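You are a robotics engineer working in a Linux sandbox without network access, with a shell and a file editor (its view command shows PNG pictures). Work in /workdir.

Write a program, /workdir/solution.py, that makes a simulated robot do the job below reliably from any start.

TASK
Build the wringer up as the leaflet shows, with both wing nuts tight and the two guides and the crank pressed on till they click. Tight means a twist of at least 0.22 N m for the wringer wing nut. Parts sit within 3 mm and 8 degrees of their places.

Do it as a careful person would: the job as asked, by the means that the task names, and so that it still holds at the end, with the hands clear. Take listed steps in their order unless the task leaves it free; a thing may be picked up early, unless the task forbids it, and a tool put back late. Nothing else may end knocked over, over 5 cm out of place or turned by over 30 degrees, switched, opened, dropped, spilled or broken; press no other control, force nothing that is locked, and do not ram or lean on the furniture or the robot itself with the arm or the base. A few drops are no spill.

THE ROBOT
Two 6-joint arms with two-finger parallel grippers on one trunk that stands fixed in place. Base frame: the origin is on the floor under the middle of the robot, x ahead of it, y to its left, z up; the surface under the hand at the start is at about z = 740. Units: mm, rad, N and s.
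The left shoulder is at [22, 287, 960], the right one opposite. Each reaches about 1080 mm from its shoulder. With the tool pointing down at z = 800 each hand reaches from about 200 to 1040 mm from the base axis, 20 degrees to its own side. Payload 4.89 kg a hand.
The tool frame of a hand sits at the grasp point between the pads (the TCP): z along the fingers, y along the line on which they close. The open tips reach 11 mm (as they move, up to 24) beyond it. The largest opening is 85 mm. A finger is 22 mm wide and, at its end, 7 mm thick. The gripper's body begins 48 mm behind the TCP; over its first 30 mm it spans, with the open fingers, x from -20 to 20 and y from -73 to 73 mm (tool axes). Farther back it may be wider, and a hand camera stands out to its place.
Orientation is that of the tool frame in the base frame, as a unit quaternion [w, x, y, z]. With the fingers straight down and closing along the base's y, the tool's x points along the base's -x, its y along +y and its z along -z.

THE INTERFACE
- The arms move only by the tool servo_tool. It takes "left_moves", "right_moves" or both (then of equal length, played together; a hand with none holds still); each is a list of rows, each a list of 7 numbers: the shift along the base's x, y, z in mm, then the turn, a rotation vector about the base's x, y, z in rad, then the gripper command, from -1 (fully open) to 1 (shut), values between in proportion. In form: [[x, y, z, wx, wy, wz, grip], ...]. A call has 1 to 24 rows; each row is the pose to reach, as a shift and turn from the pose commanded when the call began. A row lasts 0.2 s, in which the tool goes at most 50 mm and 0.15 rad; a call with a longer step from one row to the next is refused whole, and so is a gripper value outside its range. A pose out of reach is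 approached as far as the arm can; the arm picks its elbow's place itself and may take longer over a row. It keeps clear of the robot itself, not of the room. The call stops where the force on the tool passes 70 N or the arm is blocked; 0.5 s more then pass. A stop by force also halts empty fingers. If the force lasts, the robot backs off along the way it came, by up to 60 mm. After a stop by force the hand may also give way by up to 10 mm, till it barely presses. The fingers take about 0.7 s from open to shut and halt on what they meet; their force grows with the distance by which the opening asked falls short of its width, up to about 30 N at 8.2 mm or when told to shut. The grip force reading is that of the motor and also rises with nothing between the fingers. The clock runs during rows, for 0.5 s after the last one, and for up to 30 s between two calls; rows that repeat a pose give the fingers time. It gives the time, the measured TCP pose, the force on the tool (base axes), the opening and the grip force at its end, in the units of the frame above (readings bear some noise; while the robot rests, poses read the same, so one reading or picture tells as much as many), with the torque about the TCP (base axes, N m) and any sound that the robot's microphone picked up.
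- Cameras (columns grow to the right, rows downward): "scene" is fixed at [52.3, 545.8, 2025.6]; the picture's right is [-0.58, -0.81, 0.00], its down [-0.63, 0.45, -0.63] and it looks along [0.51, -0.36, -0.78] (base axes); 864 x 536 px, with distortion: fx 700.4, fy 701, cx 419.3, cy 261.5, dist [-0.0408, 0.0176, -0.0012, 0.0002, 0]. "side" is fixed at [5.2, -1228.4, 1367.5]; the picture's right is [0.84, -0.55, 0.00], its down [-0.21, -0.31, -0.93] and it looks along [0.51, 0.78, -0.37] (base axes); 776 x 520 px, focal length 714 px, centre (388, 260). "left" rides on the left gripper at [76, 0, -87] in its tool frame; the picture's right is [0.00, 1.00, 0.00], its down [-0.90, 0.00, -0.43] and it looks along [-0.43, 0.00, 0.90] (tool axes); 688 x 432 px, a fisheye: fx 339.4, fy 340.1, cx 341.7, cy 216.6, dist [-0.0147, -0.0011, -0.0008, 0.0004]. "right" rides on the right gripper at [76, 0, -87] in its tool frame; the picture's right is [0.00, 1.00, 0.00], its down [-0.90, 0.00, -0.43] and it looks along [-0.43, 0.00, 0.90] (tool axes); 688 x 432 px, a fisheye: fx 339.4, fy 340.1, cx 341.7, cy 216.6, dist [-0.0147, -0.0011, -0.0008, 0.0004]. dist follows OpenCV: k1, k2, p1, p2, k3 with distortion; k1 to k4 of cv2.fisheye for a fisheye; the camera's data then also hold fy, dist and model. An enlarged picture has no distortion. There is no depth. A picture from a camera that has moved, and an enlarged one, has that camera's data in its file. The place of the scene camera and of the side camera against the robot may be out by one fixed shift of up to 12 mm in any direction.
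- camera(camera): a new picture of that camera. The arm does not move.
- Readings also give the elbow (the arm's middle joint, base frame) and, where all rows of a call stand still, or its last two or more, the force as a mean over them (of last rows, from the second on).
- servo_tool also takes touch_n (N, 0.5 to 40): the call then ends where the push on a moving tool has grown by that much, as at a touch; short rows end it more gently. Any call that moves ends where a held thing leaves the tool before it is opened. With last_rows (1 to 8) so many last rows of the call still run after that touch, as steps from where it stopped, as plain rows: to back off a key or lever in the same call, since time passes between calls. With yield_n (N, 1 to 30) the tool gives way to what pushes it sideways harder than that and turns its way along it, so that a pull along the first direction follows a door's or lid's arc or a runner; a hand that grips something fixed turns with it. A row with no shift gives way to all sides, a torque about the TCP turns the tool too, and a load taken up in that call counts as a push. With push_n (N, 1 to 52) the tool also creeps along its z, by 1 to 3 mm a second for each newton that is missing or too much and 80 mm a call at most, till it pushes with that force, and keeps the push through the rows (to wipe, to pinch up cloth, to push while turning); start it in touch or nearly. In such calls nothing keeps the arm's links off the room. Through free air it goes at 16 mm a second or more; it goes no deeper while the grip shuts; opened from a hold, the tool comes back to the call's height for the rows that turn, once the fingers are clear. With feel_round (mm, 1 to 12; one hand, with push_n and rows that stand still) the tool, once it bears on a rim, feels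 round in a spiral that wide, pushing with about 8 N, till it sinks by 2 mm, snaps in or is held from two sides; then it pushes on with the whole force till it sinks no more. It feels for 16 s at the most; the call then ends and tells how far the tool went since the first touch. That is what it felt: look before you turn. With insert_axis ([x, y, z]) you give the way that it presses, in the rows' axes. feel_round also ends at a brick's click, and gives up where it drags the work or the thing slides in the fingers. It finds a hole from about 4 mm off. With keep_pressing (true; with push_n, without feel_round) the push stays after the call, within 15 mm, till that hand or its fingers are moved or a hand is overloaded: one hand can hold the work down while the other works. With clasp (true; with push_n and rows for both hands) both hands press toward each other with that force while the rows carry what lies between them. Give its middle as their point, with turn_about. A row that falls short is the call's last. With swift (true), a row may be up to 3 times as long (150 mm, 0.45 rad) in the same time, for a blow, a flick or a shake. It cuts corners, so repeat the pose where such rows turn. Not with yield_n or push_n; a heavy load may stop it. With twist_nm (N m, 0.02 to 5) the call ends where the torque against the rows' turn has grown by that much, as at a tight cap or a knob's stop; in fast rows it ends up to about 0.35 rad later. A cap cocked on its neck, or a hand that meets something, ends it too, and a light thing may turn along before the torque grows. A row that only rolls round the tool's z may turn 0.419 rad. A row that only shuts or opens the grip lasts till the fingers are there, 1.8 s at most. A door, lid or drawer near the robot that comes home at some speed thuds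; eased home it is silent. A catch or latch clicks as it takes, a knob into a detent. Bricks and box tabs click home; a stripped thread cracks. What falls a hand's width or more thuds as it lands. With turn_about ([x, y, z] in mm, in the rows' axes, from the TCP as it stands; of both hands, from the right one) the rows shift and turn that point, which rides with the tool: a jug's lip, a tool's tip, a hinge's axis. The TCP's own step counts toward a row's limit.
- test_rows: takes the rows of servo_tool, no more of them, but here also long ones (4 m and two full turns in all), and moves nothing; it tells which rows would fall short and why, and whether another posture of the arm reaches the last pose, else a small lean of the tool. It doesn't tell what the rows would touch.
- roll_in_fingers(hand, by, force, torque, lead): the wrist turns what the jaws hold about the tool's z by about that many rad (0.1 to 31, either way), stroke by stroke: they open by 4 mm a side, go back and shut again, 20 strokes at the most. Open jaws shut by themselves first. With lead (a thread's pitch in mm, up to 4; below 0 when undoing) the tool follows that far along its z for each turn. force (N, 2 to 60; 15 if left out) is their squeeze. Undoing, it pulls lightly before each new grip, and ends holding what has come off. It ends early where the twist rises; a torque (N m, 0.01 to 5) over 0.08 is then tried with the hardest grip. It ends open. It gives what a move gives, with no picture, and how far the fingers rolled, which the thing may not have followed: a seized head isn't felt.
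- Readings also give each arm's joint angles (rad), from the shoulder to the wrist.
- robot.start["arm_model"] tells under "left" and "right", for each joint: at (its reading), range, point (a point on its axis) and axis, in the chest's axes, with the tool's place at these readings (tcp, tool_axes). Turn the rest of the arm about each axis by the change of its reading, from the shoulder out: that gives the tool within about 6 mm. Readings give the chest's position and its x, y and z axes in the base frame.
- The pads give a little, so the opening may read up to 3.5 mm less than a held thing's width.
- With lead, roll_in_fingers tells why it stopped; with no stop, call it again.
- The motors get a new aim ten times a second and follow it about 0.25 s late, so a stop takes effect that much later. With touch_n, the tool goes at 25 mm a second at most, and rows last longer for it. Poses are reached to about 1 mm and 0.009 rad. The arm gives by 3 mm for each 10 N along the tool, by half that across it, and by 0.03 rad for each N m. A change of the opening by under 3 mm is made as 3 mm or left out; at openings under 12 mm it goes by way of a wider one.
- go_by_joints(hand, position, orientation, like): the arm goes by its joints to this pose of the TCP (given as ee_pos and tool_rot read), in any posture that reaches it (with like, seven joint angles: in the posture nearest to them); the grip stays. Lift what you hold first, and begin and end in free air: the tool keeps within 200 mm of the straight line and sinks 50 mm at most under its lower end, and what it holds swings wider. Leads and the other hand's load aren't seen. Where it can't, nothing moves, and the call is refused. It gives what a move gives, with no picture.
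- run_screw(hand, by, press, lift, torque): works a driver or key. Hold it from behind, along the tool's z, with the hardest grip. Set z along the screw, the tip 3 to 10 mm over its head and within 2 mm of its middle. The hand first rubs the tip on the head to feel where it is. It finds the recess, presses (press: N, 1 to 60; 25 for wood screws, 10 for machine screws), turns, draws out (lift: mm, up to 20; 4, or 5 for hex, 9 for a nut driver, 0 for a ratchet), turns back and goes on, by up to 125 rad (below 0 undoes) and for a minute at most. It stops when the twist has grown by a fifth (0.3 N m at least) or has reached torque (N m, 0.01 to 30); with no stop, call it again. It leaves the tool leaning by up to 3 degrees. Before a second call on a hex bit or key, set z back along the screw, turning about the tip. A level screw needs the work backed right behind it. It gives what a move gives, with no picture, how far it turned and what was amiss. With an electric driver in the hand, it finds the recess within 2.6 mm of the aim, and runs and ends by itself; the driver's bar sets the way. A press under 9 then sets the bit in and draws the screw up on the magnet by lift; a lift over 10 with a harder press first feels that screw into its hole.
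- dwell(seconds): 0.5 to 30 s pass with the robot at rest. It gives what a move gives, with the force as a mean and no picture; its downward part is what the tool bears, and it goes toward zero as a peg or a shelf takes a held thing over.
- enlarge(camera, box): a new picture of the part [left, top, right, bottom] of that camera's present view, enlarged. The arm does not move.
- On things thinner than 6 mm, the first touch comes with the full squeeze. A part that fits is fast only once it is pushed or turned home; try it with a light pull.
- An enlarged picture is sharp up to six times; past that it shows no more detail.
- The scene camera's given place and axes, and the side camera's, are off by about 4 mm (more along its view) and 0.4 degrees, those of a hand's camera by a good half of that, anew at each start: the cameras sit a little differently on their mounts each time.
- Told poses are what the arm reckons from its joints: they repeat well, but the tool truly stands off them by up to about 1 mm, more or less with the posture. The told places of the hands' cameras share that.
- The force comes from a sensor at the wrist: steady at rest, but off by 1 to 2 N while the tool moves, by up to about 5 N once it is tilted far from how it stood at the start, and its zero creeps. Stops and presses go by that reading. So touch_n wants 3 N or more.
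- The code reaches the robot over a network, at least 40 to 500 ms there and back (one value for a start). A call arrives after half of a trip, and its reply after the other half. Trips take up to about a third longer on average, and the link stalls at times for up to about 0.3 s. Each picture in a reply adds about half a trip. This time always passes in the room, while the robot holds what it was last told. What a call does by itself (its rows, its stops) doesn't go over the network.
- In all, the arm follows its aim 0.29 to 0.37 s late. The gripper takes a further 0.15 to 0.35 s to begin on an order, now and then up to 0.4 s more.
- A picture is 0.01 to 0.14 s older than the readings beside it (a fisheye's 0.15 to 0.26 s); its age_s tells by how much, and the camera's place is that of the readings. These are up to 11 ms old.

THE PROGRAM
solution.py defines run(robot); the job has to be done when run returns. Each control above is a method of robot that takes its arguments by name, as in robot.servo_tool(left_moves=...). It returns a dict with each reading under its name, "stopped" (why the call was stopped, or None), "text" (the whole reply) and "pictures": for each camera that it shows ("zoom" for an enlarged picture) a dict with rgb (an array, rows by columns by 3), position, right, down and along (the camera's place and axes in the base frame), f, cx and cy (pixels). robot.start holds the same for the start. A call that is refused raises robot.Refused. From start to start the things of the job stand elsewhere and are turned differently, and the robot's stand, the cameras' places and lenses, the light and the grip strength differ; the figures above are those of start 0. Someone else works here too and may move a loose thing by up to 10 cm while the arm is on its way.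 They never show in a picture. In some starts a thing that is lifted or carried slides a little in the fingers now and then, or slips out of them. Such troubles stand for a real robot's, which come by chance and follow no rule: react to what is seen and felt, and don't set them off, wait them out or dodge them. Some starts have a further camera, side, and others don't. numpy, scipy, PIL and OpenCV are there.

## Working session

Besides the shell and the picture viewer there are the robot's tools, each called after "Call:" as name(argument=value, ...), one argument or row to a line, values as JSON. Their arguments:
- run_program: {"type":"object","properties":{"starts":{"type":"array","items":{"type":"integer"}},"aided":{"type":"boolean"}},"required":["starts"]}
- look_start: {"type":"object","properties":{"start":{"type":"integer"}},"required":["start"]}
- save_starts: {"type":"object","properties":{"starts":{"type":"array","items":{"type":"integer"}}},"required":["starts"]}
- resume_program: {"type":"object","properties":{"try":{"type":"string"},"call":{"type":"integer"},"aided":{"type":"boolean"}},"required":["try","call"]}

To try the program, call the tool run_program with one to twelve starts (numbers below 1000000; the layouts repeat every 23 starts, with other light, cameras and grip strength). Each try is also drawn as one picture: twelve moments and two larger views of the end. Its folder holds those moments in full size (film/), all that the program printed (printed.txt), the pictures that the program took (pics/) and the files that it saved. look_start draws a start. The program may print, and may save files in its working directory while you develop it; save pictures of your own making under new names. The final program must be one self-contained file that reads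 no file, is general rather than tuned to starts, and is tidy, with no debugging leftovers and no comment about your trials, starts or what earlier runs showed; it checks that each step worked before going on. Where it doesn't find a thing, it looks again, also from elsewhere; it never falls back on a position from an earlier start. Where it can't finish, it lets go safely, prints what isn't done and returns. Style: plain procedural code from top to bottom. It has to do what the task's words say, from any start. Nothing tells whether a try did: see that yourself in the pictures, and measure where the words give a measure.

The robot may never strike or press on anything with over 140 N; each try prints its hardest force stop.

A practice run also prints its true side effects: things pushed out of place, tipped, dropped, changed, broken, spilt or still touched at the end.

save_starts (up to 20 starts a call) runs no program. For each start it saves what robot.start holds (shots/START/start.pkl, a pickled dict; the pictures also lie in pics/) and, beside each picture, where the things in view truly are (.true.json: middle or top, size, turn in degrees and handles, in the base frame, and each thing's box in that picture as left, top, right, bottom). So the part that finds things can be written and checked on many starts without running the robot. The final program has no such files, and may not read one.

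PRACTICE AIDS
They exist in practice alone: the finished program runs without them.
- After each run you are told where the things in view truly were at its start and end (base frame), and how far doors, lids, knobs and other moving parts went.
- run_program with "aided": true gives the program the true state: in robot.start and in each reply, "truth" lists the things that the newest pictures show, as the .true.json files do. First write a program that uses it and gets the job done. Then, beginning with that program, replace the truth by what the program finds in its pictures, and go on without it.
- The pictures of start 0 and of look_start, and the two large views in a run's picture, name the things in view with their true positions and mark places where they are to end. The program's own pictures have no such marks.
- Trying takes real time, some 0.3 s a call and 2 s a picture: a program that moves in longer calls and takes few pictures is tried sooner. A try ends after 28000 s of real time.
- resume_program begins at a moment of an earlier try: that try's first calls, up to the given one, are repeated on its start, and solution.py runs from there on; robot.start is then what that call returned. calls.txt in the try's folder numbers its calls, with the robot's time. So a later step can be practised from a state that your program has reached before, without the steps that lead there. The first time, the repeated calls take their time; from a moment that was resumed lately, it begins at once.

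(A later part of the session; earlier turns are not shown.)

```bash
cd /workdir; cat dev/src/07_plan.py
```

```text
# ---------------------------------------------------------------- holds, and the way to a good one

def holds(rest, yaw, width, points, depth, tilts, fits=False, cost=0.0, skew=32):
    """Holds on a part that lies as in rest.

    The jaws close along y turned by yaw; the fingers lean by each tilt and reach that deep below
    each point. With fits, the part can be fitted from these holds. Shutting jaws turn a part
    straight that lies askew by up to skew degrees.
    """
    found = []
    for point, tilt, flip in product(points, {s * t for t in tilts for s in SIDES}, (0, 180)):
        lean = np.sin(np.radians(tilt))
        tool = (shift(*point) @ inv(rest) @ turn("z", yaw) @ shift(8.8 * lean, 0, 11 * abs(lean) - depth)
                @ turn("y", -tilt) @ turn("z", flip) @ DOWN @ shift(z=-tip(width)))
        found.append(Record(tool=tool, standing=tool, width=width, fits=fits, skew=skew,
                            cost=cost + norm(np.subtract(point, points[0])) / 50 + (tilt / 60) ** 2))
    return found


LEANS = (0, 7, 15, 22, 30, 38, 45, 53)
WING_SPAN, HUB_HEIGHT, HUB_RADIUS = 33.6, 9.5, 7.8


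def block_holds(top, depth, peg=0):
    return (holds(UPRIGHT, 90, 31.4, [(0, y, top) for y in (0, -11, 11)], depth, (0, 5, 10, 15, 20), True)
            + holds(UPRIGHT, 90, 31.4, [(0, y, top) for y in (0, -11, 11)], 24, LEANS, cost=0.2)
            + holds(UPRIGHT, 0, 42.7, [(x, 0, top) for x in (-10, 10)], 26, LEANS, cost=0.5, skew=0)
            + holds(ON_SIDE, 90, 31.4, [(0, 21.3, top - 12)], 24, LEANS[::2], cost=0.5)
            + holds(turn("y", 90), 0, 42.7, [(-15.7, 0, top - 14)], 22, LEANS[::2], cost=0.7, skew=8)
            + holds(turn("y", 90), 90, top + peg, [(-15.7, 0, (top + peg) / 2)], 26, LEANS[::2], cost=1, skew=0))


def bar_holds(width):
    return (holds(UPRIGHT, 0, width, [(x, 0, 12) for x in (0, -20, 20)], 10.5, LEANS, True)
            + holds(UPRIGHT, 0, width, [(x, 0, 12) for x in (-40, 40)], 10.5, LEANS, True, cost=3))


def hub_holds():
    """Holds on the edge of a lying nut's hub, clear of its wings.

    To stand the nut up, the hand tips it till its foot touches the table beside the lower finger.
    """
    found = []
    for tilt, flip in product([0] + [s * t for t in LEANS[2:] for s in SIDES], (0, 180)):
        tool = (shift(7 * np.sign(tilt), 2.9, HUB_HEIGHT / 2) @ inv(ON_SIDE) @ turn("z", flip) @ DOWN
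                @ shift(z=-tip(HUB_HEIGHT)))
        tipped = shift(0, -HUB_RADIUS, 4) @ turn("x", 35) @ shift(y=HUB_RADIUS)
        found.append(Record(tool=turn("z", tilt) @ tool, standing=turn("z", tilt) @ tipped @ tool,
                            width=HUB_HEIGHT, fits=False, skew=16, cost=bool(tilt) + (tilt / 90) ** 2))
    return found


ROLLER_HOLDS = holds(ON_SIDE, 90, 40, [(0, 0, z) for z in (0, -15, 15)], 11, (0, 10, 20, 30, 40), True, skew=0)
HOLDS = {
    "trough": holds(UPRIGHT, 0, 55, [(x, 0, 24) for x in (0, -18, 18)], 19, (0, 7, 14, 21, 30, 45), True),
    "axle block": block_holds(57, 12),
    "cream roller": ROLLER_HOLDS,
    "red roller": ROLLER_HOLDS,
    "pressure block": block_holds(29.4, 11, 11.7),
    "spring": (holds(UPRIGHT, 0, 19, [(0, 0, 31)], 13, (0, 7, 14, 21), True)
               + holds(UPRIGHT, 0, 19, [(0, 0, 31), (0, 0, 36)], 21, LEANS, cost=0.2)
               + holds(ON_SIDE, 90, 19, [(0, 0, 16)], 8, LEANS, cost=0.5)),
    "yoke": bar_holds(30),
    "wing nut": (holds(UPRIGHT, 90, WING_SPAN, [(0, 0, 13)], 9, (0,), True, skew=0)
                 + holds(ON_SIDE, 90, WING_SPAN, [(0, 0, 13)], 6.5, LEANS[3:], skew=0)
                 + holds(ON_SIDE, 90, WING_SPAN, [(0, 0, 13)], 6.5, LEANS[:3], cost=1.5, skew=0)
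                 + holds(turn("x", 121), 90, WING_SPAN, [(0, 0, 12)], 4, LEANS, cost=1, skew=0)
                 + hub_holds()),
    "feed board": bar_holds(42),
    "guide": (holds(UPRIGHT, 0, 21.8, [(0, 0, 33)], 27, (20, 27, 34), True)
              + holds(turn("x", 93.5), 90, 21.8, [(0, 0, 13.5)], 8.7, LEANS)
              + holds(turn("x", 93.5), 0, 33, [(0, 0, 16.4)], 8.3, LEANS, cost=0.6, skew=8)),
    "crank": (holds(HANDLE_UP, 0, 23.8, [(0, 0, 15)], 11, (20, 27, 34, 41), True)
              + holds(ON_SIDE, 0, 7.4, [(36, 0, 21.1)], 9, LEANS, cost=0.3)
              + holds(inv(ON_SIDE), 0, 7.4, [(36, 0, 21.1)], 9, LEANS, cost=0.3)
              + holds(ON_SIDE, 90, 24, [(65, 0, 62)], 9, LEANS, cost=1)
              + holds(inv(ON_SIDE), 90, 24, [(65, 0, 62)], 9, LEANS, cost=1)),
}
HOLDS = {kind: [hold for hold in options
                if gaps(placed_balls(hold.tool, hand_balls(round(hold.width) + 4)), [thing(kind, UPRIGHT)]).min() > 0.7]
         for kind, options in HOLDS.items()}

ROUND = [turn("z", a) for a in range(0, 360, 15)]
SYMMETRIES = {kind: [UPRIGHT, turn("z", 180)] for kind in HOLDS} | {
    "cream roller": ROUND, "red roller": ROUND + [T @ DOWN for T in ROUND], "guide": ROUND,
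    "spring": ROUND + [T @ shift(z=31.5) @ DOWN for T in ROUND], "crank": [UPRIGHT]}
JAW_PLAY = 10

# Ways to come at a part: how far askew, how much wider than the hold the jaws open, and the cost.
APPROACHES = [(0, JAW_PLAY, 0), (0, 5.5, 3)] + [(s * a, 6 + 0.7 * a, 2.5 + a / 8) for a in (8, 16, 24, 32) for s in SIDES]


def tightness(room, least):
    return np.inf if room < least else 2 * max(0, 1 - (room - least) / 10) ** 2 + 6 * max(0, 1 - (room - least) / 3) ** 2


def tool_poses(kind, T, putting=False):
    """The tool's poses that take a part at T, or put it there, by symmetry and hold."""
    return (T @ SYMMETRIES[kind])[:, None] @ [hold.standing if putting and T[2, 2] > 0.99 else hold.tool for hold in HOLDS[kind]]


def reach_costs(kind, tools):
    """How awkward such poses are, by arm, symmetry and hold."""
    widths, costs = np.array([(hold.width, hold.cost) for hold in HOLDS[kind]]).T
    rise = tools[..., 2, :]
    lowest = rise[..., 3] + tip(widths) * rise[..., 2] - 11 * abs(rise[..., 0]) - (widths / 2 + 12) * abs(rise[..., 1])
    costs = np.where(lowest > world.table_z, costs + 4 * rise[..., 1] ** 2, np.inf)
    return costs + [strain(arm, tools.reshape(-1, 4, 4)).reshape(costs.shape) for arm in world.arms]


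def table_cost(arm, tool, opening, things, load=None):
    """How tight it is for the hand to come down to the table in this pose, and to rise with the load."""
    balls = arm_balls(arm, tool, opening)
    if (balls[:, 2] - 1.15 * balls[:, 3]).min() < world.table_z or gaps(balls, things, 2).min() < 1.5:
        return np.inf
    way = way_off(arm, tool, OVER_ALL, load)
    return tightness(min(room_along(arm, way[:2], opening, things), room_along(arm, way[2:], opening, things, load)), 1.5)


def grasps(item):
    """The tool's poses on a part as it lies, for each approach in turn, and their reach costs."""
    square, tools, costs = tool_poses(item.kind, item.pose), [], []
    pivots = square[..., :3, 3] + 17 * square[..., :3, 2]
    for skew, _, cost in APPROACHES:
        tools.append(turn("z", skew) @ square)
        tools[-1][..., :3, 3] += pivots - apply(turn("z", skew), pivots)
        costs.append(reach_costs(item.kind, tools[-1]) + [cost if abs(skew) <= hold.skew else np.inf for hold in HOLDS[item.kind]])
    return np.concatenate(tools), np.concatenate(costs, axis=1)


def approach(item, index):
    return APPROACHES[index // len(SYMMETRIES[item.kind])]


def mistrust(tool):
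    """A cost for a tool pose that has been tried more than once for the present job."""
    return 4 * max(0, sum(norm((tool - T) * (100, 100, 100, 1)) < 30 for T in world.tried) - 1)


def grasp_cost(arm, item, tool, hold, index, things):
    """How tight it is to take the part with one of its grasps."""
    skew, play, _ = approach(item, index)
    load = Record(kind=item.kind, grip=inv(hold.tool))
    cost = table_cost(arm, tool, hold.width + play, things, load) + mistrust(tool)
    if skew and cost < np.inf:
        turned = placed_balls(tool @ load.grip, SHAPES[item.kind].balls)
        if hold.width + play > 85 or room_along(arm, [tool], hold.width + play, [item]) < 1.5 or gaps(turned, things).min() < 0:
            return np.inf
    return cost


def access(item, things):
    """The cost of the easiest grasp on a part."""
    tools, costs = grasps(item)
    best = np.inf
    for a, s, h in zip(*np.unravel_index(costs.argsort(axis=None), costs.shape)):
        if costs[a, s, h] >= best - 0.5:
            break
        best = min(best, costs[a, s, h] + grasp_cost(world.arms[a], item, tools[s, h], HOLDS[item.kind][h], s, things))
    return best


def standoff(job, T):
    """How far a part at T is out of its seat."""
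    return (T[:3, 3] - job.seat[:3, 3]) @ job.out


def clear_of(job):
    """How far out of its seat a part is free of the frame."""
    return job.entry + (35 if job.kind == "spring" else 10)


def seat_cost(arm, job, tool, hold, things):
    """How tight it is to bring a part with this hold to where it is let go."""
    load = Record(kind=job.kind, grip=inv(hold.tool))
    length = clear_of(job) - standoff(job, tool @ load.grip)
    way = [shift(*job.out * d) @ tool for d in np.linspace(0, length, int(length / 15) + 2)]
    cost = strain(arm, way[-1]) + tightness(room_along(arm, way, hold.width + 6, things), 0.5)
    if cost < np.inf:
        cost += tightness(room_along(arm, way_up(arm, way[-1], OVER_ALL, load), hold.width, things, load), 3)
    return cost


def free_spots(item, things):
    """Free spots of the table for a part, each with a cost for being out of the way, near the edge or beyond the frame."""
    (x0, y0), (x1, y1) = world.table
    grid = np.array([(x, y, world.table_z + 5, 0) for x in np.arange(x0 + 70, (x0 + x1) / 2 + 40, 20)
                     for y in np.arange(y0 + 90, y1 - 90, 20)])
    grid = grid[gaps(grid, [other for other in things if other.needs_room], 300) > 110 + SHAPES[item.kind].radius]
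    merit = gaps(grid, things, 110) - 0.2 * abs(grid[:, 0] - x0 - 190) - 0.04 * abs(grid[:, 1] - world.frame.pose[1, 3])
    found = []
    for _ in range(12):
        spot = grid[merit.argmax()]
        merit[norm(grid - spot, axis=1) < 110] = -np.inf
        detour = norm(spot[:2] - middle(item)[:2]) + abs(spot[1] - world.frame.pose[1, 3])
        edge = min(spot[0] - x0, spot[1] - y0, y1 - spot[1], 190)
        beyond = gaps(rod(middle(item), spot[:3], 10), [world.frame]).min() < 0
        found.append((spot[:2], detour / 400 + (190 - edge) / 50 + 1.5 * beyond))
    return found


def stages(item, things):
    """Poses in which a part may be put down, each with the cost of its spot and for being cramped."""
    form, found = SHAPES[item.kind], []
    for (spot, cost), (rest, yaws, doubt) in product(free_spots(item, things), RESTS[item.kind][:1 if "roller" in item.kind else None]):
        for yaw in yaws[::4 if form.radius > 80 else 2] if doubt < 0.06 else ():
            T = shift(*spot, world.table_z + 2.5) @ turn("z", yaw) @ rest
            balls = placed_balls(T, form.balls)
            if balls[:, 0].min() > world.table[0, 0] + 15 and (room := gaps(balls, things, 70).min()) > 10:
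                found.append((T, cost + 2 + 3 * (1 - room / 70) ** 2 + 100 * doubt))
    return found


def cheapest_chain(links, tolls, seated, early):
    """The cheapest way from place 0 to a seated one, as (arm, place, hold) for each taking and letting go.

    links holds the costs by arm, place and hold. With early, the first leg may not end at the seat.
    """
    onward = np.where(seated, tolls, np.inf)
    for _ in range(4):
        held = (links + onward[:, None]).min(1, keepdims=True)
        onward = np.where(seated, tolls, tolls + (links + held).min((0, 2)))
    chain, place, totals = [], 0, []
    while not seated[place]:
        sums = links[:, place, None] + links + np.where(seated & (early and not chain), np.inf, onward)[:, None]
        if sums.min() == np.inf:
            return [], np.inf
        a, goal, h = np.unravel_index(sums.argmin(), sums.shape)
        chain, place, totals = chain + [(a, place, h), (a, goal, h)], goal, totals + [sums.min()]
    return chain, totals[0]


def plan(item, job, early=False):
    """The first of the easiest series of picks that gets the part to its seat, or None.

    Gives the arm, the hold, the tool's pose on the part and the jaws' opening, the pose to bring
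    the part to, whether that is at the seat, and the cost of the whole series.
    """
    things, options = besides(item), HOLDS[item.kind]
    places = job.releases + stages(item, things)
    tools, costs = ([entry] for entry in grasps(item))
    tools += [tool_poses(item.kind, T, True) for T, _ in places]
    costs += [reach_costs(item.kind, poses) for poses in tools[1:]]
    seated = np.array([0 < n <= len(job.releases) for n in range(len(tools))])
    tolls = np.array([np.inf] + [toll for _, toll in places])
    links, checked = np.stack([cost.min(1) for cost in costs], axis=1), set()
    links[:, seated[:, None] & [not hold.fits for hold in options]] = np.inf
    while True:
        chain, total = cheapest_chain(links, tolls, seated, early)
        chain = [(a, n, costs[n][a, :, h].argmin(), h) for a, n, h in chain]
        if checked >= set(chain):
            break
        for a, n, s, h in sorted(set(chain) - checked, key=lambda link: link[1]):
            arm, tool, hold = world.arms[a], tools[n][s, h], options[h]
            if n == 0:
                extra = grasp_cost(arm, item, tool, hold, s, things)
            elif seated[n]:
                extra = seat_cost(arm, job, tool, hold, built_before(job) if early else things)
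            else:
                extra = table_cost(arm, tool, hold.width + JAW_PLAY, things, Record(kind=item.kind, grip=inv(hold.tool)))
            checked.add((a, n, s, h))
            costs[n][a, s, h] += extra
            links[a, n, h] = costs[n][a, :, h].min()
            if extra > 0:
                break
    if not chain:
        return None
    (a, _, s, h), (_, n, t, _) = chain[:2]
    skew, play, _ = approach(item, s)
    if (skew or item.views) and seated[n] and "roller" not in item.kind:
        return plan(item, job, True)
    return Record(arm=world.arms[a], hold=options[h], grasp=inv(item.pose) @ tools[0][s, h],
                  opening=options[h].width + play, goal=tools[n][t, h] @ inv(options[h].tool),
                  last=seated[n], rough=False, cost=total)


# Tool poses with the finger tips about the origin, from all sides and at several heights, and their costs.
ROUGH_GRASPS = [(shift(z=height) @ turn("z", heading) @ turn("y", tilt) @ turn("x", sway) @ DOWN @ shift(z=4 - tip(20)),
                 height / 6 + (tilt / 45) ** 2 + (sway / 20) ** 2)
                for heading, tilt, sway, height in product(range(0, 360, 20), range(-51, 52, 17), (-25, 0, 25), (-2, 2, 7, 14))]


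def plan_rescue(item):
    """How a small part, however it lies, is taken round its middle and put where it can settle, or None."""
    things, corners, best = besides(item), apply(item.pose, SHAPES[item.kind].corners), Record(cost=np.inf)
    moves = [shift(*spot - middle(item)[:2], world.table_z + 2.5 - corners[:, 2].min())
             for spot, _ in sorted(free_spots(item, things)[:6], key=lambda entry: entry[1])]
    tools = shift(*middle(item)) @ [T for T, _ in ROUGH_GRASPS]
    widths = np.ptp(corners @ tools[:, :3, 1].T, axis=0)
    costs = np.array([strain(arm, tools) + widths / 8 + [cost for _, cost in ROUGH_GRASPS] for arm in world.arms])
    body = np.array([apply(inv(tool) @ item.pose, np.vstack(SHAPES[item.kind].inner)) for tool in tools])
    costs[:, np.mean((abs(body[..., 0]) < 10) & (body[..., 2] < tip(20) - 1), axis=1) < 0.1] = np.inf
    for a, g in zip(*np.unravel_index(costs.argsort(axis=None), costs.shape)):
        if costs[a, g] >= best.cost - 0.5:
            break
        arm, tool, opening = world.arms[a], tools[g], min(85, widths[g] + 14)
        cost = costs[a, g] + mistrust(tool) + table_cost(arm, tool, opening, things)
        if cost < best.cost and table_cost(arm, tool, widths[g] / 2, things) < np.inf:
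            hold = Record(tool=inv(item.pose) @ tool, width=widths[g])
            for move in moves:
                if strain(arm, move @ tool) + table_cost(arm, move @ tool, widths[g] + JAW_PLAY, things) < np.inf:
                    best = Record(arm=arm, hold=hold, grasp=hold.tool, opening=opening, goal=move @ item.pose,
                                  last=False, rough=True, cost=cost)
                    break
    return best if best.cost < np.inf else None


def built_before(job):
    """The fixed things, and the parts that are in their seats when this job's turn comes."""
    earlier = takewhile(lambda other: other is not job, world.jobs)
    return [item for item in world.things if item.kind not in HOLDS] + [thing(other.kind, other.seat) for other in earlier]


def shoved(item, point, stroke):
    """The poses that a part passes when a point of it is pushed over the table."""
    form, poses = SHAPES[item.kind], [item.pose]
    point, step = apply(inv(item.pose), point), stroke / 6
    for _ in range(6):
        centre = apply(poses[-1], form.middle)
        lever = (apply(poses[-1], point) - centre) * (1, 1, 0)
        spin = np.cross(lever, step) / (form.radius ** 2 / 3 + lever @ lever)
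        poses.append(shift(*centre + step - np.cross(spin, lever)) @ motion([0, 0, 0, *spin]) @ shift(*-centre) @ poses[-1])
    return poses


@lru_cache(maxsize=None)
def pushers(opening):
    """Tool poses with a finger's tip closely over the origin, and the whole hand over its level."""
    found = []
    for heading, tilt, roll in product(range(0, 360, 20), (3, 6, 9, 13, 18, 25, 35, 45, 55), range(0, 360, 30)):
        T = turn("z", heading) @ turn("y", tilt) @ turn("z", roll) @ DOWN @ shift(0, opening / 2, -tip(opening))
        balls = placed_balls(T, hand_balls(opening))
        height = 2 - (balls[:, 2] - balls[:, 3]).min()
        if height - 9 * abs(T[2, 0]) < 9:
            found.append(shift(z=height) @ T)
    return np.array(found)


def shoving_pose(item, point, stroke, things, limit):
    """How a finger best pushes a point of the part by the stroke: cost, arm, opening and first pose."""
    options, floor = [], max(world.table_z, apply(item.pose, SHAPES[item.kind].corners)[:, 2].min())
    for arm, opening in product(world.arms, (0, 85)):
        poses = shift(*point[:2], floor) @ pushers(opening)
        costs = np.maximum(strain(arm, poses), strain(arm, shift(*stroke) @ poses)) + 4 + 4 * poses[:, 2, 2] + opening / 85
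        options += [(cost, arm, opening, T) for cost, T in zip(costs, poses)]
    best = (limit, None, None, None)
    for cost, arm, opening, T in sorted(options, key=lambda option: option[0]):
        if cost >= best[0] - 0.5:
            break
        if gaps(arm_balls(arm, T, opening), things, 1).min() > 0:
            while (room := gaps(placed_balls(T, hand_balls(opening)), [item]).min()) < 3:
                T, cost = shift(*unit(stroke) * (room - 4)) @ T, cost + (4 - room) / 8
            cost += mistrust(T)
            for tool in (shift(*stroke * share) @ T for share in (0, 1, 0.5)):
                cost += table_cost(arm, tool, opening, things) / 2 if max(cost, strain(arm, tool)) < best[0] else np.inf
            best = min(best, (cost, arm, opening, T), key=lambda option: option[0])
    return best


def strokes(item, lengths):
    """Pushes after which the part can be taken, the best first: cost, point, stroke."""
    things, form, options = besides(item), SHAPES[item.kind], []
    rim = apply(item.pose, form.points) - middle(item)
    room = min(2, gaps(placed_balls(item.pose, form.balls), things).min() - 1)
    for angle, share, length in product(range(0, 360, 30), (0, -0.7, 0.7) if form.radius > 50 else (0,), lengths):
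        ahead, aside = turn("z", angle)[:3, :2].T
        line = np.interp(share, (-1, 1), ((rim @ aside).min(), (rim @ aside).max()))
        point = middle(item) + (rim[abs(rim @ aside - line) < 5] @ ahead).min() * ahead + line * aside
        poses = shoved(item, point, length * ahead)
        swept = np.vstack([placed_balls(T, form.balls) for T in poses])
        if over_table(swept).all() and gaps(swept, things).min() > room:
            options.append((access(thing(item.kind, poses[-1]), things) + length / 80, point, (length + 4) * ahead))
    return sorted((option for option in options if option[0] < np.inf), key=lambda option: option[0])


def plan_shove(item):
    """The push with a finger after which the part is easiest to take, or None."""
    best = Record(cost=np.inf)
    for cost, point, stroke in strokes(item, (25, 50, 80)):
        if cost < best.cost:
            extra, arm, opening, start = shoving_pose(item, point, stroke, besides(item), best.cost - cost)
            if arm:
                best = Record(cost=cost + extra, arm=arm, opening=opening, grasp=inv(item.pose) @ start,
                              stroke=stroke, rough=False)
    return best if best.cost < np.inf else None


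# Poses in which the feed board pushes along x at the origin: with its side, or with its lowered end.
BLADES = ([shift(-21, s * 80) @ turn("z", 90) for s in SIDES]
          + [turn("y", -slope) @ shift(103, 0, 6) @ turn("x", flip) @ shift(z=-6) for slope in (60, 75, 90) for flip in (0, 180)])


def plan_rake(item, board):
    """How the board pushes a part that no finger gets at: the first step with the board, and the stroke."""
    others = [other for other in besides(item) if other is not board]
    for (_, point, stroke), blade in product(strokes(item, (60, 120, 180, 260)), BLADES):
        start = shift(*point[:2], world.table_z + 3) @ turn("z", np.degrees(np.arctan2(stroke[1], stroke[0]))) @ blade
        while gaps(placed_balls(item.pose, SHAPES[item.kind].balls), [thing(board.kind, start)]).min() < 6:
            start = shift(*-unit(stroke)) @ start
        poses = [shift(*stroke * share) @ start for share in np.linspace(0, 1, 13)]
        if (sum(reach_costs(board.kind, tool_poses(board.kind, T)) for T in poses[::6]).min() < np.inf
                and gaps(np.vstack([placed_balls(T, SHAPES[board.kind].balls) for T in poses]), others).min() > 4):
            job = Record(kind=board.kind, seat=poses[-1], out=-unit(stroke), entry=norm(stroke) - 10, releases=[(poses[-1], 0)])
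            if step := plan(board, job):
                return step, stroke
    return None, None


def list_jobs():
    """The leaflet's steps: each part's seat, the way out of it, how far out it begins to engage,
    and the poses in which the hand may let go of it."""
    def job(kind, seat, entry, releases=((UPRIGHT, 0),), out=(0, 0, 1)):
        seat = world.frame.pose @ seat
        return Record(kind=kind, seat=seat, entry=entry, part=None, arm=None, done=False,
                      out=world.frame.pose[:3, :3] @ out,
                      releases=[(seat @ T, cost) for T, cost in releases])

    along = turn("z", 90)
    fork_top, red_z, yoke_top = SLOT_FLOOR + 57, AXLE_Z + 40, POST_TOP + 12
    return [
        job("trough", shift(z=BASE_TOP) @ along, 6),
        *[job("axle block", shift(0, s * UPRIGHT_Y, SLOT_FLOOR) @ along, POST_TOP - SLOT_FLOOR,
              [(shift(z=z), z / 12) for z in (0, 6, 12, 20, 30)]) for s in SIDES],
        job("cream roller", shift(z=AXLE_Z) @ ON_SIDE, fork_top + 20 - AXLE_Z),
        job("red roller", shift(z=red_z) @ ON_SIDE, fork_top + 20 - red_z),
        *[job("pressure block", shift(0, s * UPRIGHT_Y, red_z + 6) @ along, POST_TOP - red_z - 6) for s in SIDES],
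        *[job("spring", shift(0, s * UPRIGHT_Y, red_z + 35.4), 11.7, [(shift(z=z), z / 12) for z in (0, 4)])
          for s in SIDES],
        job("yoke", shift(z=POST_TOP) @ along, STUD_TOP - POST_TOP),
        *[job("wing nut", shift(-s * STUD_X, s * UPRIGHT_Y, yoke_top), STUD_TOP - yoke_top,
              [(shift(z=8) @ turn("y", -lean) @ turn("z", a), lean / 3) for a in range(0, 180, 30) for lean in (0, 1.5, 3, 4.5)])
          for s in SIDES],
        job("feed board", shift(PIN_X, 0, PIN_FOOT) @ along, PIN_TOP - PIN_FOOT,
            [(shift(z=21) @ turn("x", -a), a / 5) for a in (12, 14, 16, 18)]),
        *[job("guide", shift(PIN_X, s * PIN_Y, PIN_FOOT + 12), PIN_TOP - PIN_FOOT - 12, [(shift(z=1), 0)])
          for s in SIDES],
        job("crank", shift(0, 14 - AXLE_END, AXLE_Z) @ ON_SIDE @ turn("z", -90), 14, out=(0, -1, 0))]
```

```bash
cd /workdir; cat dev/src/10_run.py; cat dev/harness.py; cat dev/e18.py
```

```text
# ---------------------------------------------------------------- the job

def begin(robot):
    world.robot, world.surveyed, world.clicked = robot, False, False
    world.things, world.jobs, world.tried, world.knocks, world.spare_moves = [], [], [], 0, 30
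    world.table_z, world.table, world.last_seen = 740, np.array([[500, -1400], [1150, 1400]]), np.zeros(3)
    world.arms = [Record(name=name, side=side, jaws=-1.0, load=None, parked=False, table_tint=None, camera_error=np.eye(4),
                         base=np.add(robot.start["chest position"], robot.start["arm_model"][name]["point"][0]))
                  for name, side in (("left", 1), ("right", -1))]
    note(robot.start)
    for arm in world.arms:
        shot = robot.start["pictures"][arm.name]
        arm.aim = arm.tool
        arm.mount = inv(arm.tool) @ camera_pose(shot)
        arm.lens = Record(f=shot["f"], centre=np.array([shot["cx"], shot["cy"]]), size=np.array(shot["rgb"].shape[1::-1]))


def last_job(item):
    return [job for job in world.jobs if job.kind == item.kind][-1]


def rescue(item):
    """Takes a small part as it comes and puts it on a free spot, if there is a way."""
    step = small(item) and plan_rescue(item)
    if step:
        pick(item, step)
        put(step.arm, step.goal)
    return bool(step)


def advance(item, job, early=False):
    """Brings a part one step nearer to its seat, if there is a way. With early, it stays on the table."""
    if item.views and rescue(item):
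        return True
    cost = access(item, besides(item))
    step = plan(item, job, early) if cost < np.inf else None
    push = plan_shove(item) if cost > 9 or not step else None
    if push and (not step or push.cost + 4 < cost):
        shove(item, push)
    elif step:
        pick(item, step)
        if step.last:
            fit(step.arm, job, step.goal)
        else:
            put(step.arm, step.goal)
    return bool(push or step) or not item.views and rescue(item)


def fetch(item):
    """Takes a step toward raking in a part that is out of reach, if there is a way."""
    for board in loose("feed board") if item.kind != "feed board" else ():
        step, stroke = plan_rake(item, board)
        if step:
            pick(board, step)
            if step.last:
                rake(step.arm, item, step.goal, stroke)
            else:
                put(step.arm, step.goal)
            return True
    return False


def free_hemmed_in():
    """Moves a loose part that would be much harder to take when its turn comes. Tells whether there was one."""
    for item in loose() if world.spare_moves else ():
        if not item.judged:
            later = np.inf if item.views and small(item) else access(item, built_before(last_job(item)))
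            if later == np.inf or later > 3 and later > access(item, besides(item)) + 2:
                world.spare_moves -= 1
                if advance(item, last_job(item), True) or later == np.inf and fetch(item):
                    return True
            item.judged = True
    return False


def clear_around(item):
    """Moves the nearest loose part well away from a thing. Tells whether there was one."""
    item.needs_room = True
    near = [(gap(other, [item], 100), other) for other in loose() if other is not item and "roller" not in other.kind]
    return any(room < 100 and advance(other, last_job(other), True) for room, other in sorted(near, key=lambda entry: entry[0]))


def take_stock(job):
    """Puts back what a hand still holds, and looks for what is missing. A part may have fallen into its seat."""
    for arm in world.arms:
        if arm.load:
            put_back(arm)
    arm = min(world.arms, key=lambda arm: norm(arm.tool[:3, 3] - job.seat[:3, 3]))
    lost_over_seat = norm(world.last_seen[:2] - job.seat[:2, 3]) < 80
    if missing() not in ([], world.unfound):
        search()
    if job.part:
        return
    if not lacks(job.kind):
        job.arm = None
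    elif job.arm:
        print(f"the {job.kind} was felt to go in and is seen nowhere else")
        note_seated(job.arm, job, job.left_at)
    elif lost_over_seat and in_seat(arm, job):
        note_seated(arm, job, job.releases[0][0])
    for least_score in (0.6, 0.45):
        if not job.part and not loose(job.kind):
            search(least_score)


def work_at(job):
    """Takes the next step of a job."""
    take_stock(job)
    if job.part:
        secure(job)
    elif not free_hemmed_in():
        parts = sorted(loose(job.kind), key=lambda item: access(item, besides(item)))
        if not (any(advance(item, job) for item in parts) or any(map(clear_around, parts)) or any(map(fetch, parts))):
            for item in parts:
                forget(item)
            raise DeadEnd(f"no {job.kind} can be got at")


def do(job):
    """Works at a job till it is done or has gone wrong too often."""
    world.tried, world.knocks, world.clicked, dead_ends = [], 0, False, 0
    for _ in range(30):
        try:
            work_at(job)
        except (Setback, world.robot.Refused, cv2.error, ValueError) as setback:
            print(setback)
            dead_ends += isinstance(setback, DeadEnd)
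        if job.done or dead_ends > 2 or world.knocks > 4:
            break
    return job.done


def leave():
    """Lets go of what is held, and takes both hands clear."""
    for arm in world.arms * 3:
        try:
            if arm.load:
                put_back(arm)
            park(arm)
        except (Setback, world.robot.Refused) as setback:
            print(setback)


def run(robot):
    begin(robot)
    if survey():
        world.jobs = list_jobs()
        for job in world.jobs:
            if not do(job):
                print("not done:", ", ".join(job.kind for job in world.jobs if not job.done))
                break
    else:
        print("not done: anything, since the wringer's frame was not found")
    leave()
# ================= development harness
import pickle,json,time,traceback,base64,zlib
np.set_printoptions(precision=2,suppress=True,linewidth=220)
H=Record(n=0,t=0,truth={},log=None,k=0,end=time.time()+9000,drop=0,count=None,tested=None,lost=None,rng=np.random.default_rng(1))
def log(*a):
    H.log.write(f'[{H.n} {H.t:.0f}] '+' '.join(str(x) for x in a)+'\n');H.log.flush()
class Spy:
    def __init__(s,r): s.r=r;s.start=r.start;s.Refused=r.Refused
    def __getattr__(s,name):
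        def f(**k):
            if time.time()>H.end: raise TimeoutError()
            for a in getattr(world,'arms',()):
                rows=k.get(a.name+'_moves')
                if rows and a.load and H.count is not None and len(k)==1:
                    if H.count<len(rows):
                        j=min(H.count,17);H.count=None;rows[:]=(rows+[list(rows[-1]) for _ in range(4)])[:j+4];rows+=[list(rows[-1]) for _ in range(3)]
                        for row in rows[j:j+3]: row[6]=1-(a.opening+12)/42.5
                        C=apply(nudged(a.aim,np.array(rows[j+1][:6]))@a.load.grip,SHAPES[a.load.kind].corners)
                        log('DROP',a.load.kind,((C.min(0)+C.max(0))/2)[:2].round(),'h',round(C[:,2].min()-740),'v',(5*np.subtract(rows[j+2],rows[j+1])[:3]).round());H.left-=1;H.drop*=H.left>0
                    else: H.count-=len(rows)
            r=getattr(s.r,name)(**k);H.n+=1;H.t=r.get('time_s',H.t)
            if 'truth' in r and name!='servo_tool': H.truth=r['truth'];getattr(H,'seen',{}).update({(t['name'],tuple(np.round(np.divide(t['centre'],15)))):([int(c) for c in t['centre']],int(t['yaw']),int(t['tilt'])) for t in H.truth})
            extra=[l for l in r['text'].split('\n') if not l.startswith(('left_','right_','time_s','chest','truth')) and l.strip() and 'joints allow' not in l and 'hardest press' not in l and 'stops so far' not in l and name not in('enlarge','camera')]
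            o={a:b for a,b in k.items() if not a.endswith('moves') and a not in('box','camera')}
            if extra or o:
                h='left' if 'left_moves' in k or k.get('hand')=='left' else 'right'
                log('  ',name[:5],o,r.get(h+'_ee_pos'),'F',r.get(h+'_ft_force'),'M',r.get(h+'_ft_torque'),'w',r.get(h+'_opening'),' | '.join(extra).replace("the force on the tool changed by as much as was asked; the commanded pose now lies on the row's line, as far along as the tool got",'TOUCH')[:300])
            return r
        return f
def mm(v): return np.round(v*np.array([1,1,1,57.3,57.3,57.3]),2)
def draw(pic,items,others,name):
    im=pic.rgb[:,:,::-1].copy()
    for it in items:
        P,uv,n,c=outline(pic,it.kind,inv(pic.eye)@it.pose,[o for o in others if o is not it]+hand_things(pic.tool,pic.opening))
        if len(P)<3: continue
        o,w=find_edges(pic,uv,n,c,np.full(len(P),4.))
        for a,b in zip(uv,w): cv2.circle(im,(int(a[0]*8),int(a[1]*8)),10,(255,255,0) if b>.2 else (0,0,255),-1,cv2.LINE_AA,3)
    cv2.putText(im,f'{H.n} {name}',(5,28),0,.9,(255,255,255),2);cv2.imwrite(f'v{H.n:04d}_{name.split()[0]}.jpg',im)
def wrap(name):
    def deco(g):
        f=globals()[name];globals()[name]=lambda *a,**k:g(f,*a,**k)
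    return deco
def true_err(it):
    c=[np.array(t['centre']) for t in H.truth if it.kind.split()[-1] in t['name'] and it.kind.split()[0] in t['name']]
    return (middle(it)-min(c,key=lambda p:norm(p-middle(it)))).round(1) if c else None
@wrap('picture')
def _(f,arm,shot):
    p=f(arm,shot);p.rgb=shot['rgb'];H.pic=p
    cv2.imwrite(f'r{H.n:04d}.png',shot['rgb'][:,:,::-1])
    pickle.dump((dict(shot,rgb=None),arm,world.things),open(f'r{H.n:04d}.pkl','wb'));return p
@wrap('refine')
def _(f,*a,**k):
    r=f(*a,**k);H.agree=round(r[1],2);return r
@wrap('recognise')
def _(f,pic,kinds,*a):
    s,it=f(pic,kinds,*a);log('recognise',kinds,round(s,2),it and (it.kind,middle(it).round(),true_err(it),it.pose[2,:3]),'LEAN'*bool(it and it.views))
    if world.surveyed and s>.44: draw(pic,[it],world.things,f'r {it.kind} {s:.2f}')
    return s,it
@wrap('in_seat')
def _(f,arm,job):
    n=H.n;r=f(arm,job);log('seat',job.kind,r,H.n-n,H.agree,np.round(colour_match(H.pic,thing(job.kind,job.seat),besides(job.part)),2),'true',true_err(thing(job.kind,job.seat)));return r
@wrap('calibrate')
def _(f,*a):
    r=f(*a);log('cal',mm(between(np.eye(4),r[0])),r[1][:3,3],round(r[2],2),world.table.ravel());return r
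@wrap('look_around')
def _(f,arm,*a):
    m=missing();f(arm,*a)
    if m or missing(): log('missing',missing())
@wrap('measure')
def _(f,arm,it,*a):
    T=it.pose
    try: f(arm,it,*a)
    finally: log('measure',it.kind,H.agree,np.round(colour_match(H.pic,it,besides(it)),2),mm(between(T,it.pose)),'true',true_err(it));draw(H.pic,[it],world.things,'m '+it.kind)
@wrap('measure_load')
def _(f,arm,*a):
    T=arm.load.grip@shift(*SHAPES[arm.load.kind].middle)
    H.agree=0
    try: L=arm.load.look;f(arm,*a);H.agree=round(2*float(L@arm.load.look)**2-1,2)
    finally:
        if arm.load: it=carried(arm);log('load',it.kind,H.agree,np.round(colour_match(H.pic,it,world.things),2),mm(between(T,arm.load.grip@shift(*SHAPES[it.kind].middle))),'w',arm.opening,'F',arm.force,'true',true_err(it));draw(H.pic,[it],world.things,'l '+it.kind)
@wrap('sight_frame')
def _(f,arm):
    E=f(arm);F=E@world.frame.pose;p=arm.tool[:3,3];log('frame',H.agree,(apply(F@inv(arm.frame),p)-p).round(2),mm(between(arm.frame,F))[3:]);draw(H.pic,[thing('frame',F)],besides(world.frame)+([carried(arm)] if arm.load else []),'f');return E
@wrap('pick')
def _(f,it,s):
    if s.rough: log('PICK ROUGH',it.kind,middle(it).round(),s.arm.name,round(s.cost,1),round(s.opening),posture(s.arm,it.pose@s.grasp)[3:].round());return f(it,s)
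    log('PICK',it.kind,middle(it).round(),s.arm.name,round(s.cost,1),'last'*bool(s.last),[posture(s.arm,T)[3:].round().tolist() for T in (it.pose@s.grasp,s.goal@s.hold.tool)]);f(it,s)
@wrap('shove')
def _(f,it,s):
    log('SHOVE',it.kind,middle(it).round(),s.arm.name,round(s.cost,1),s.stroke.round(),s.opening);f(it,s)
@wrap('set_jaws')
def _(f,arm,w):
    r=f(arm,w)
    if w==0: log('shut',arm.opening)
    return r
@wrap('let_go')
def _(f,arm,*a):
    it=f(arm,*a);M=inv(arm.frame)@it.pose;log('let go',it.kind,M[:3,3],'tilt',np.degrees(M[:2,2]).round(1));return it
@wrap('take_over')
def _(f,arm,it,s):
    f(arm,it,s);it=carried(arm);M=shift(*SHAPES[it.kind].middle);log('take',H.agree,mm(between(inv(s.hold.tool)@M,arm.load.grip@M)),'w',arm.opening,'true',true_err(it));draw(H.pic,[it],world.things,'t '+it.kind)
@wrap('route')
def _(f,arm,goal):
    w=f(arm,goal);H.count=None
    if arm.load and arm.load is not H.tested:
        H.tested=arm.load;n=sum(int(max(norm(g[:3])/46,norm(g[3:])/.135)/.7)+1 for g in (between(A,B) for A,B in zip([arm.tool]+w,w)))
        if H.rng.random()<H.drop*min(1,n/30): H.count=int(H.rng.integers(max(1,n-2)))
    return w
@wrap('search')
def _(f,*a):
    m=missing();H.seen={};f(*a)
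    if world.surveyed: log('AFTER',m,'still',missing(),[(n.split()[-2:],*v) for (n,_),v in H.seen.items() if any(all(w in n for w in k.split()) for k in m)])
_print=print
def print(*a):
    log('PRINT',*a)
    if not isinstance(a[0],Setback): _print(H.n,*a)
each=None
def save_state(k):
    world.calls=H.n
    pickle.dump({a:b for a,b in vars(world).items() if a!='robot'},open(f'state{k}.pkl','wb'));log('STATE',k,'call',H.n)
def dev_run(robot,jobs,state=None,after=None):
    H.log=open('log.txt','w');robot=Spy(robot);t0=time.time()
    try:
        if state: vars(world).update(pickle.loads(zlib.decompress(base64.b64decode(state))));world.robot=robot;note(robot.start);H.n=getattr(world,'calls',263);[setattr(a,'aim',a.tool) for a in world.arms if not hasattr(a,'aim')]
        else: begin(robot);assert survey()
        world.jobs=list_jobs()
        for k in jobs:
            save_state(k);job=world.jobs[k];log('=====',k,job.kind)
            if not do(job): print('FAILED',k,job.kind);break
            if each: each(k)
        save_state(99)
        if after: after()
        leave()
    except Exception as e: print([(f.name,f.lineno) for f in traceback.extract_tb(e.__traceback__) if f.name not in('_','<lambda>')][:9],repr(e))
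    print('real',round(time.time()-t0),'cpu',round(time.process_time()))
def outside(p,half=70,tag='s',cams=('side','scene')):
    """zoomed picture of a fixed camera round a point"""
    for c in cams:
        try:
            if not hasattr(H,c): setattr(H,c,world.robot.camera(camera=c)['pictures'][c])
        except Exception: continue
        s=getattr(H,c);q=apply(inv(camera_pose(s)),p);uv=q[:2]/q[2]*s['f']+[s['cx'],s['cy']];h=half*s['f']/q[2]
        r=world.robot.enlarge(camera=c,box=[int(uv[0]-1.5*h),int(uv[1]-h),int(uv[0]+1.5*h),int(uv[1]+h)])
        cv2.imwrite(f'v{H.n:04d}_{tag}.jpg',r['pictures']['zoom']['rgb'][:,:,::-1]);return
def tru(word): log('TRUE',[(t['name'].split()[-1],t['centre'],t['yaw'],t['tilt']) for t in H.truth if word in t['name'] and t['centre'][2]>775])
# own drops anywhere along the carries; a failed job is skipped with those that need it
NEEDS={3:[1,2],4:[3],5:[4],6:[4],7:[5],8:[6],10:[9],11:[9],13:[12],14:[12],15:[3]}
H.failed=set();_work=work_at
def work_at(job):
    if H.n>H.job_end: raise DeadEnd('out of calls')
    try: _work(job)
    except DeadEnd: H.job_end=min(H.job_end,H.n+60);raise
_do=do
def do(job):
    k=[j is job for j in world.jobs].index(True)
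    if not k: H.rng=np.random.default_rng(int(time.time()*1000)%10**9)
    if H.failed&set(NEEDS.get(k,())) or k not in ONLY: H.failed.add(k);return True
    H.drop=DROP_P;H.left=DROP_MAX;H.job_end=H.n+450
    if not _do(job): H.failed.add(k);print('FAILED',k,job.kind)
    return True
```

```bash
cd /workdir; cat bak/src_037/*.py > solution.py; ls runs | awk -F_ '{print $1}' | uniq -c | tr '\n' ' '; echo; du -sh runs; df -h . | tail -1; ls runs/039_start20 runs/041_start200 | head -30; cat dev/drops.py; cat dev/ev.sh dev/seg.sh dev/odd.sh dev/tl.py
```

```text
      1 002       1 003       1 004       6 005       2 006       1 007       1 008       1 009       1 010       1 011       1 012       1 013       3 014       1 015       1 016       1 017       1 018       2 019       2 020       2 021       1 022       1 023       6 024       1 025       1 026       9 027       4 028       3 029       9 030       4 031       4 032       9 033       9 034       9 035      12 036      12 037      10 038      12 039      12 041 
30G	runs
/dev/vda        252G   31G   51G  38% /
runs/039_start20:
calls.txt
film.png
printed.txt
solution.py

runs/041_start200:
calls.txt
film
film.png
log.txt
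pics
printed.txt
r0003.pkl
r0003.png
r0005.pkl
r0005.png
r0007.pkl
r0007.png
r0011.pkl
r0011.png
r0013.pkl
r0013.png
r0015.pkl
r0015.png
r0018.pkl
r0018.png
r0020.pkl
r0020.png
r0022.pkl
#!/usr/bin/env python3
# drops.py RUN: each drop with its outcome
import sys,glob,re,numpy as np
rows=[]
for d in sorted(glob.glob(f'/workdir/runs/{int(sys.argv[1]):03d}_start*')):
    L=open(d+'/log.txt').read().split('\n');s=d.split('start')[1]
    fy=round(float(re.findall(r'-?\d+\.?\d*',[l for l in L if '] cal ' in l][0].split('] [')[1])[1])/50)*50
    for i,l in enumerate(L):
        m=re.match(r'\[(\d+) \d+\] DROP (.*?) \[(.*?)\] h (-?\d+) v \[(.*?)\]',l)
        if not m: continue
        n,kind=int(m[1]),m[2];p=np.array(m[3].split(),float);v=np.array(m[5].split(),float)
        after=next((a for a in L[i:] if '] AFTER' in a),'')
        still=eval(after.split('still ')[1].split('] [')[0]+']') if after else []
        seen=[e for e in eval('['+after.split('still ')[1].split('] [',1)[1]) if all(w in ' '.join(e[0]) or w=='cream' and 'driven' in e[0] or w=='red' and 'top' in e[0] for w in kind.split())] if after else []
        end=next((a for a in L[i+1:] if '=====' in a or '] DROP' in a or 'FAILED' in a or 'real' in a),'')
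        rows.append((kind,int(m[4]),f"{s}:{n:4d} {kind[:9]:9s} at {p[0]-850:4.0f},{p[1]-fy:4.0f} h{m[4]:>3s} v{v[0]:4.0f},{v[1]:4.0f},{v[2]:4.0f} -> "+' '.join(f"({c[0]-850},{c[1]-fy},{c[2]-740} t{t})" for _,c,y,t in seen)+(f' STILL {still}' if still else '')+f" +{int(end[1:].split()[0])-n}"+(' FAILED' if 'FAILED' in end else '')))
for r in sorted(rows):
    if len(sys.argv)<3 or any(k in r[0] for k in sys.argv[2:]): print(r[2])
print(len(rows),'drops',sum('FAILED' in r[2] for r in rows),'failed')
#!/bin/bash
# ev.sh RUN_START [from] [to]: events only   (e.g. ev.sh 38_155)
r=${1%%_*}; s=${1#*_}
awk -F'[][ ]' -v a=${2:-0} -v b=${3:-99999} '$2>=a && $2<=b' /workdir/runs/$(printf %03d $r)_start$s/log.txt | grep -E "=====|PICK|SHOVE|PRINT|DROP|AFTER" | sed -e 's/^\[\([0-9]*\) [0-9]*\]/\1/' -e 's/ \[\[.*//' -e 's/PRINT //' -e 's/  */ /g' -e 's/\. / /g' -e 's/\.\]/]/g' -e 's/\[ /[/g'
#!/bin/bash
# seg.sh RUN_START from to [width]
r=${1%%_*}; s=${1#*_}
awk -F'[][ ]' -v a=$2 -v b=$3 '$2>=a && $2<=b' /workdir/runs/$(printf %03d $r)_start$s/log.txt | sed -e 's/^\[\([0-9]*\) [0-9]*\]/\1/' -e "s/servo {'touch_n': \([0-9]*\)}/t\1/" -e 's/array//g' -e 's/,//g' -e 's/  */ /g' -e 's/\[ /[/g' -e 's/ \]/]/g' | cut -c1-${4:-170}
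#!/bin/bash
# odd.sh RUN: setbacks of all starts of a run, one line each
for d in /workdir/runs/$(printf %03d $1)_start*; do s=${d##*start}; echo -n "== $s: "; /workdir/dev/ev.sh $1_$s | grep -v "PICK [a-z]\|=====\|real" | cut -c1-90 | awk '{printf "%s; ", $0} END {print ""}' | sed 's/the //g; s/ out of fingers//g; s/lies otherwise than planned for/otherwise/g' | cut -c1-${2:-900}; done
import sys,json,glob,os
sys.path.insert(0,'/workdir')
from mont import mont
exec(''.join(open(f).read() for f in sorted(glob.glob('/workdir/dev/src/*.py'))))
np.set_printoptions(precision=2,suppress=True,linewidth=200)
KIND={'drip trough':'trough','forked axle block':'axle block','cream driven roller':'cream roller','red top roller':'red roller','pale pressure block':'pressure block','steel coil spring':'spring','green top yoke':'yoke','beech feed board':'feed board','wringer wing nut':'wing nut','black cloth guide':'guide','wringer crank':'crank'}
def true_pose(t):
    k=KIND[t['name']];T=shift(*t['centre'])@turn('z',t['yaw'])
    if k=='wing nut': T=T@turn('x',90)
    if k=='guide': T=T@turn('y',94)
    if k=='crank': T=T@turn('x',86)
    if 'roller' in k: T=shift(*t['centre'])@turn('x',90)
    return k,T@shift(*-SHAPES[k].middle)
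def raw(p):
    d=json.load(open(p+'.json'))
    for k in ('position','right','down','along'): d[k]=np.array(d[k])
    d['rgb']=cv2.imread(p+'.png')[:,:,::-1].copy(); return d
def fake_arm(name): return Record(name=name,table_tint=None,camera_error=np.eye(4))
def loadpic(p,arm):
    d=raw(p);q=d[arm.name+'_tool_rot'];arm.tool=pose(Rotation.from_quat(q[1:]+q[:1]).as_matrix(),d[arm.name+'_ee_pos']);arm.opening=d[arm.name+'_opening']
    pic=picture(arm,d);pic.rgb=d['rgb'];return pic
def overlay(pic,items,others=[],text=''):
    im=pic.rgb[:,:,::-1].copy()
    for it in items:
        P,uv,n,c=outline(pic,it.kind,inv(pic.eye)@it.pose,others+(hand_things(pic.tool,pic.opening) if it.kind!='pad' else []))
        if len(P)<3: continue
        o,w=find_edges(pic,uv,n,c,np.full(len(P),4.))
        for a,b in zip(uv,w): cv2.circle(im,(int(a[0]*8),int(a[1]*8)),10,(255,255,0) if b>.2 else (0,0,255),-1,cv2.LINE_AA,3)
    cv2.putText(im,text,(5,30),0,1,(255,255,255),2);return im
def classes(pic):
    cols=np.array([(150,200,200),(0,160,0),(0,128,255),(40,60,140),(0,0,0),(0,255,255),(255,150,0),(0,0,255),(255,255,255),(255,0,255)],np.uint8)
    return cols[np.argmax([likeness(pic.tint,c)*(.9 if c in(STEEL,CREAM) else 1) for c in range(9)]+[np.full(pic.tint.shape[:2],.3)],0)]
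def layout(i):
    seen={}
    for f in glob.glob(f'/workdir/shots/{i}/pics/*.true.json'):
        d=json.load(open(f)); d=d if isinstance(d,list) else d.get('things',d)
        for t in d: seen[(t['name'],tuple(t['centre']))]=t
    return list(seen.values())
import pickle
def rundir(run): return glob.glob(f'/workdir/runs/{run:03d}_*')[0] if isinstance(run,int) else f'/workdir/runs/{run[0]:03d}_start{run[1]}'
def rec(run,n):
    """a recorded picture of a run: pic, arm; sets world.things"""
    d=rundir(run)
    st=sorted(glob.glob(d+'/state*.pkl'))
    if st: vars(world).update(pickle.load(open(st[0],'rb')))
    else: world.table_z=740;world.table=np.array([[500,-1400],[1150,1400]])
    shot,arm,world.things=pickle.load(open(f'{d}/r{n:04d}.pkl','rb'))
    shot['rgb']=cv2.imread(f'{d}/r{n:04d}.png')[:,:,::-1].copy()
    if world.things: world.frame=world.things[0]
    pic=picture(arm,shot);pic.rgb=shot['rgb'];return pic,arm
def recs(run): return [int(f[-8:-4]) for f in sorted(glob.glob(rundir(run)+'/r[0-9]*.pkl'))]
def mm(v): return np.round(v*np.array([1,1,1,57.3,57.3,57.3]),2)
```

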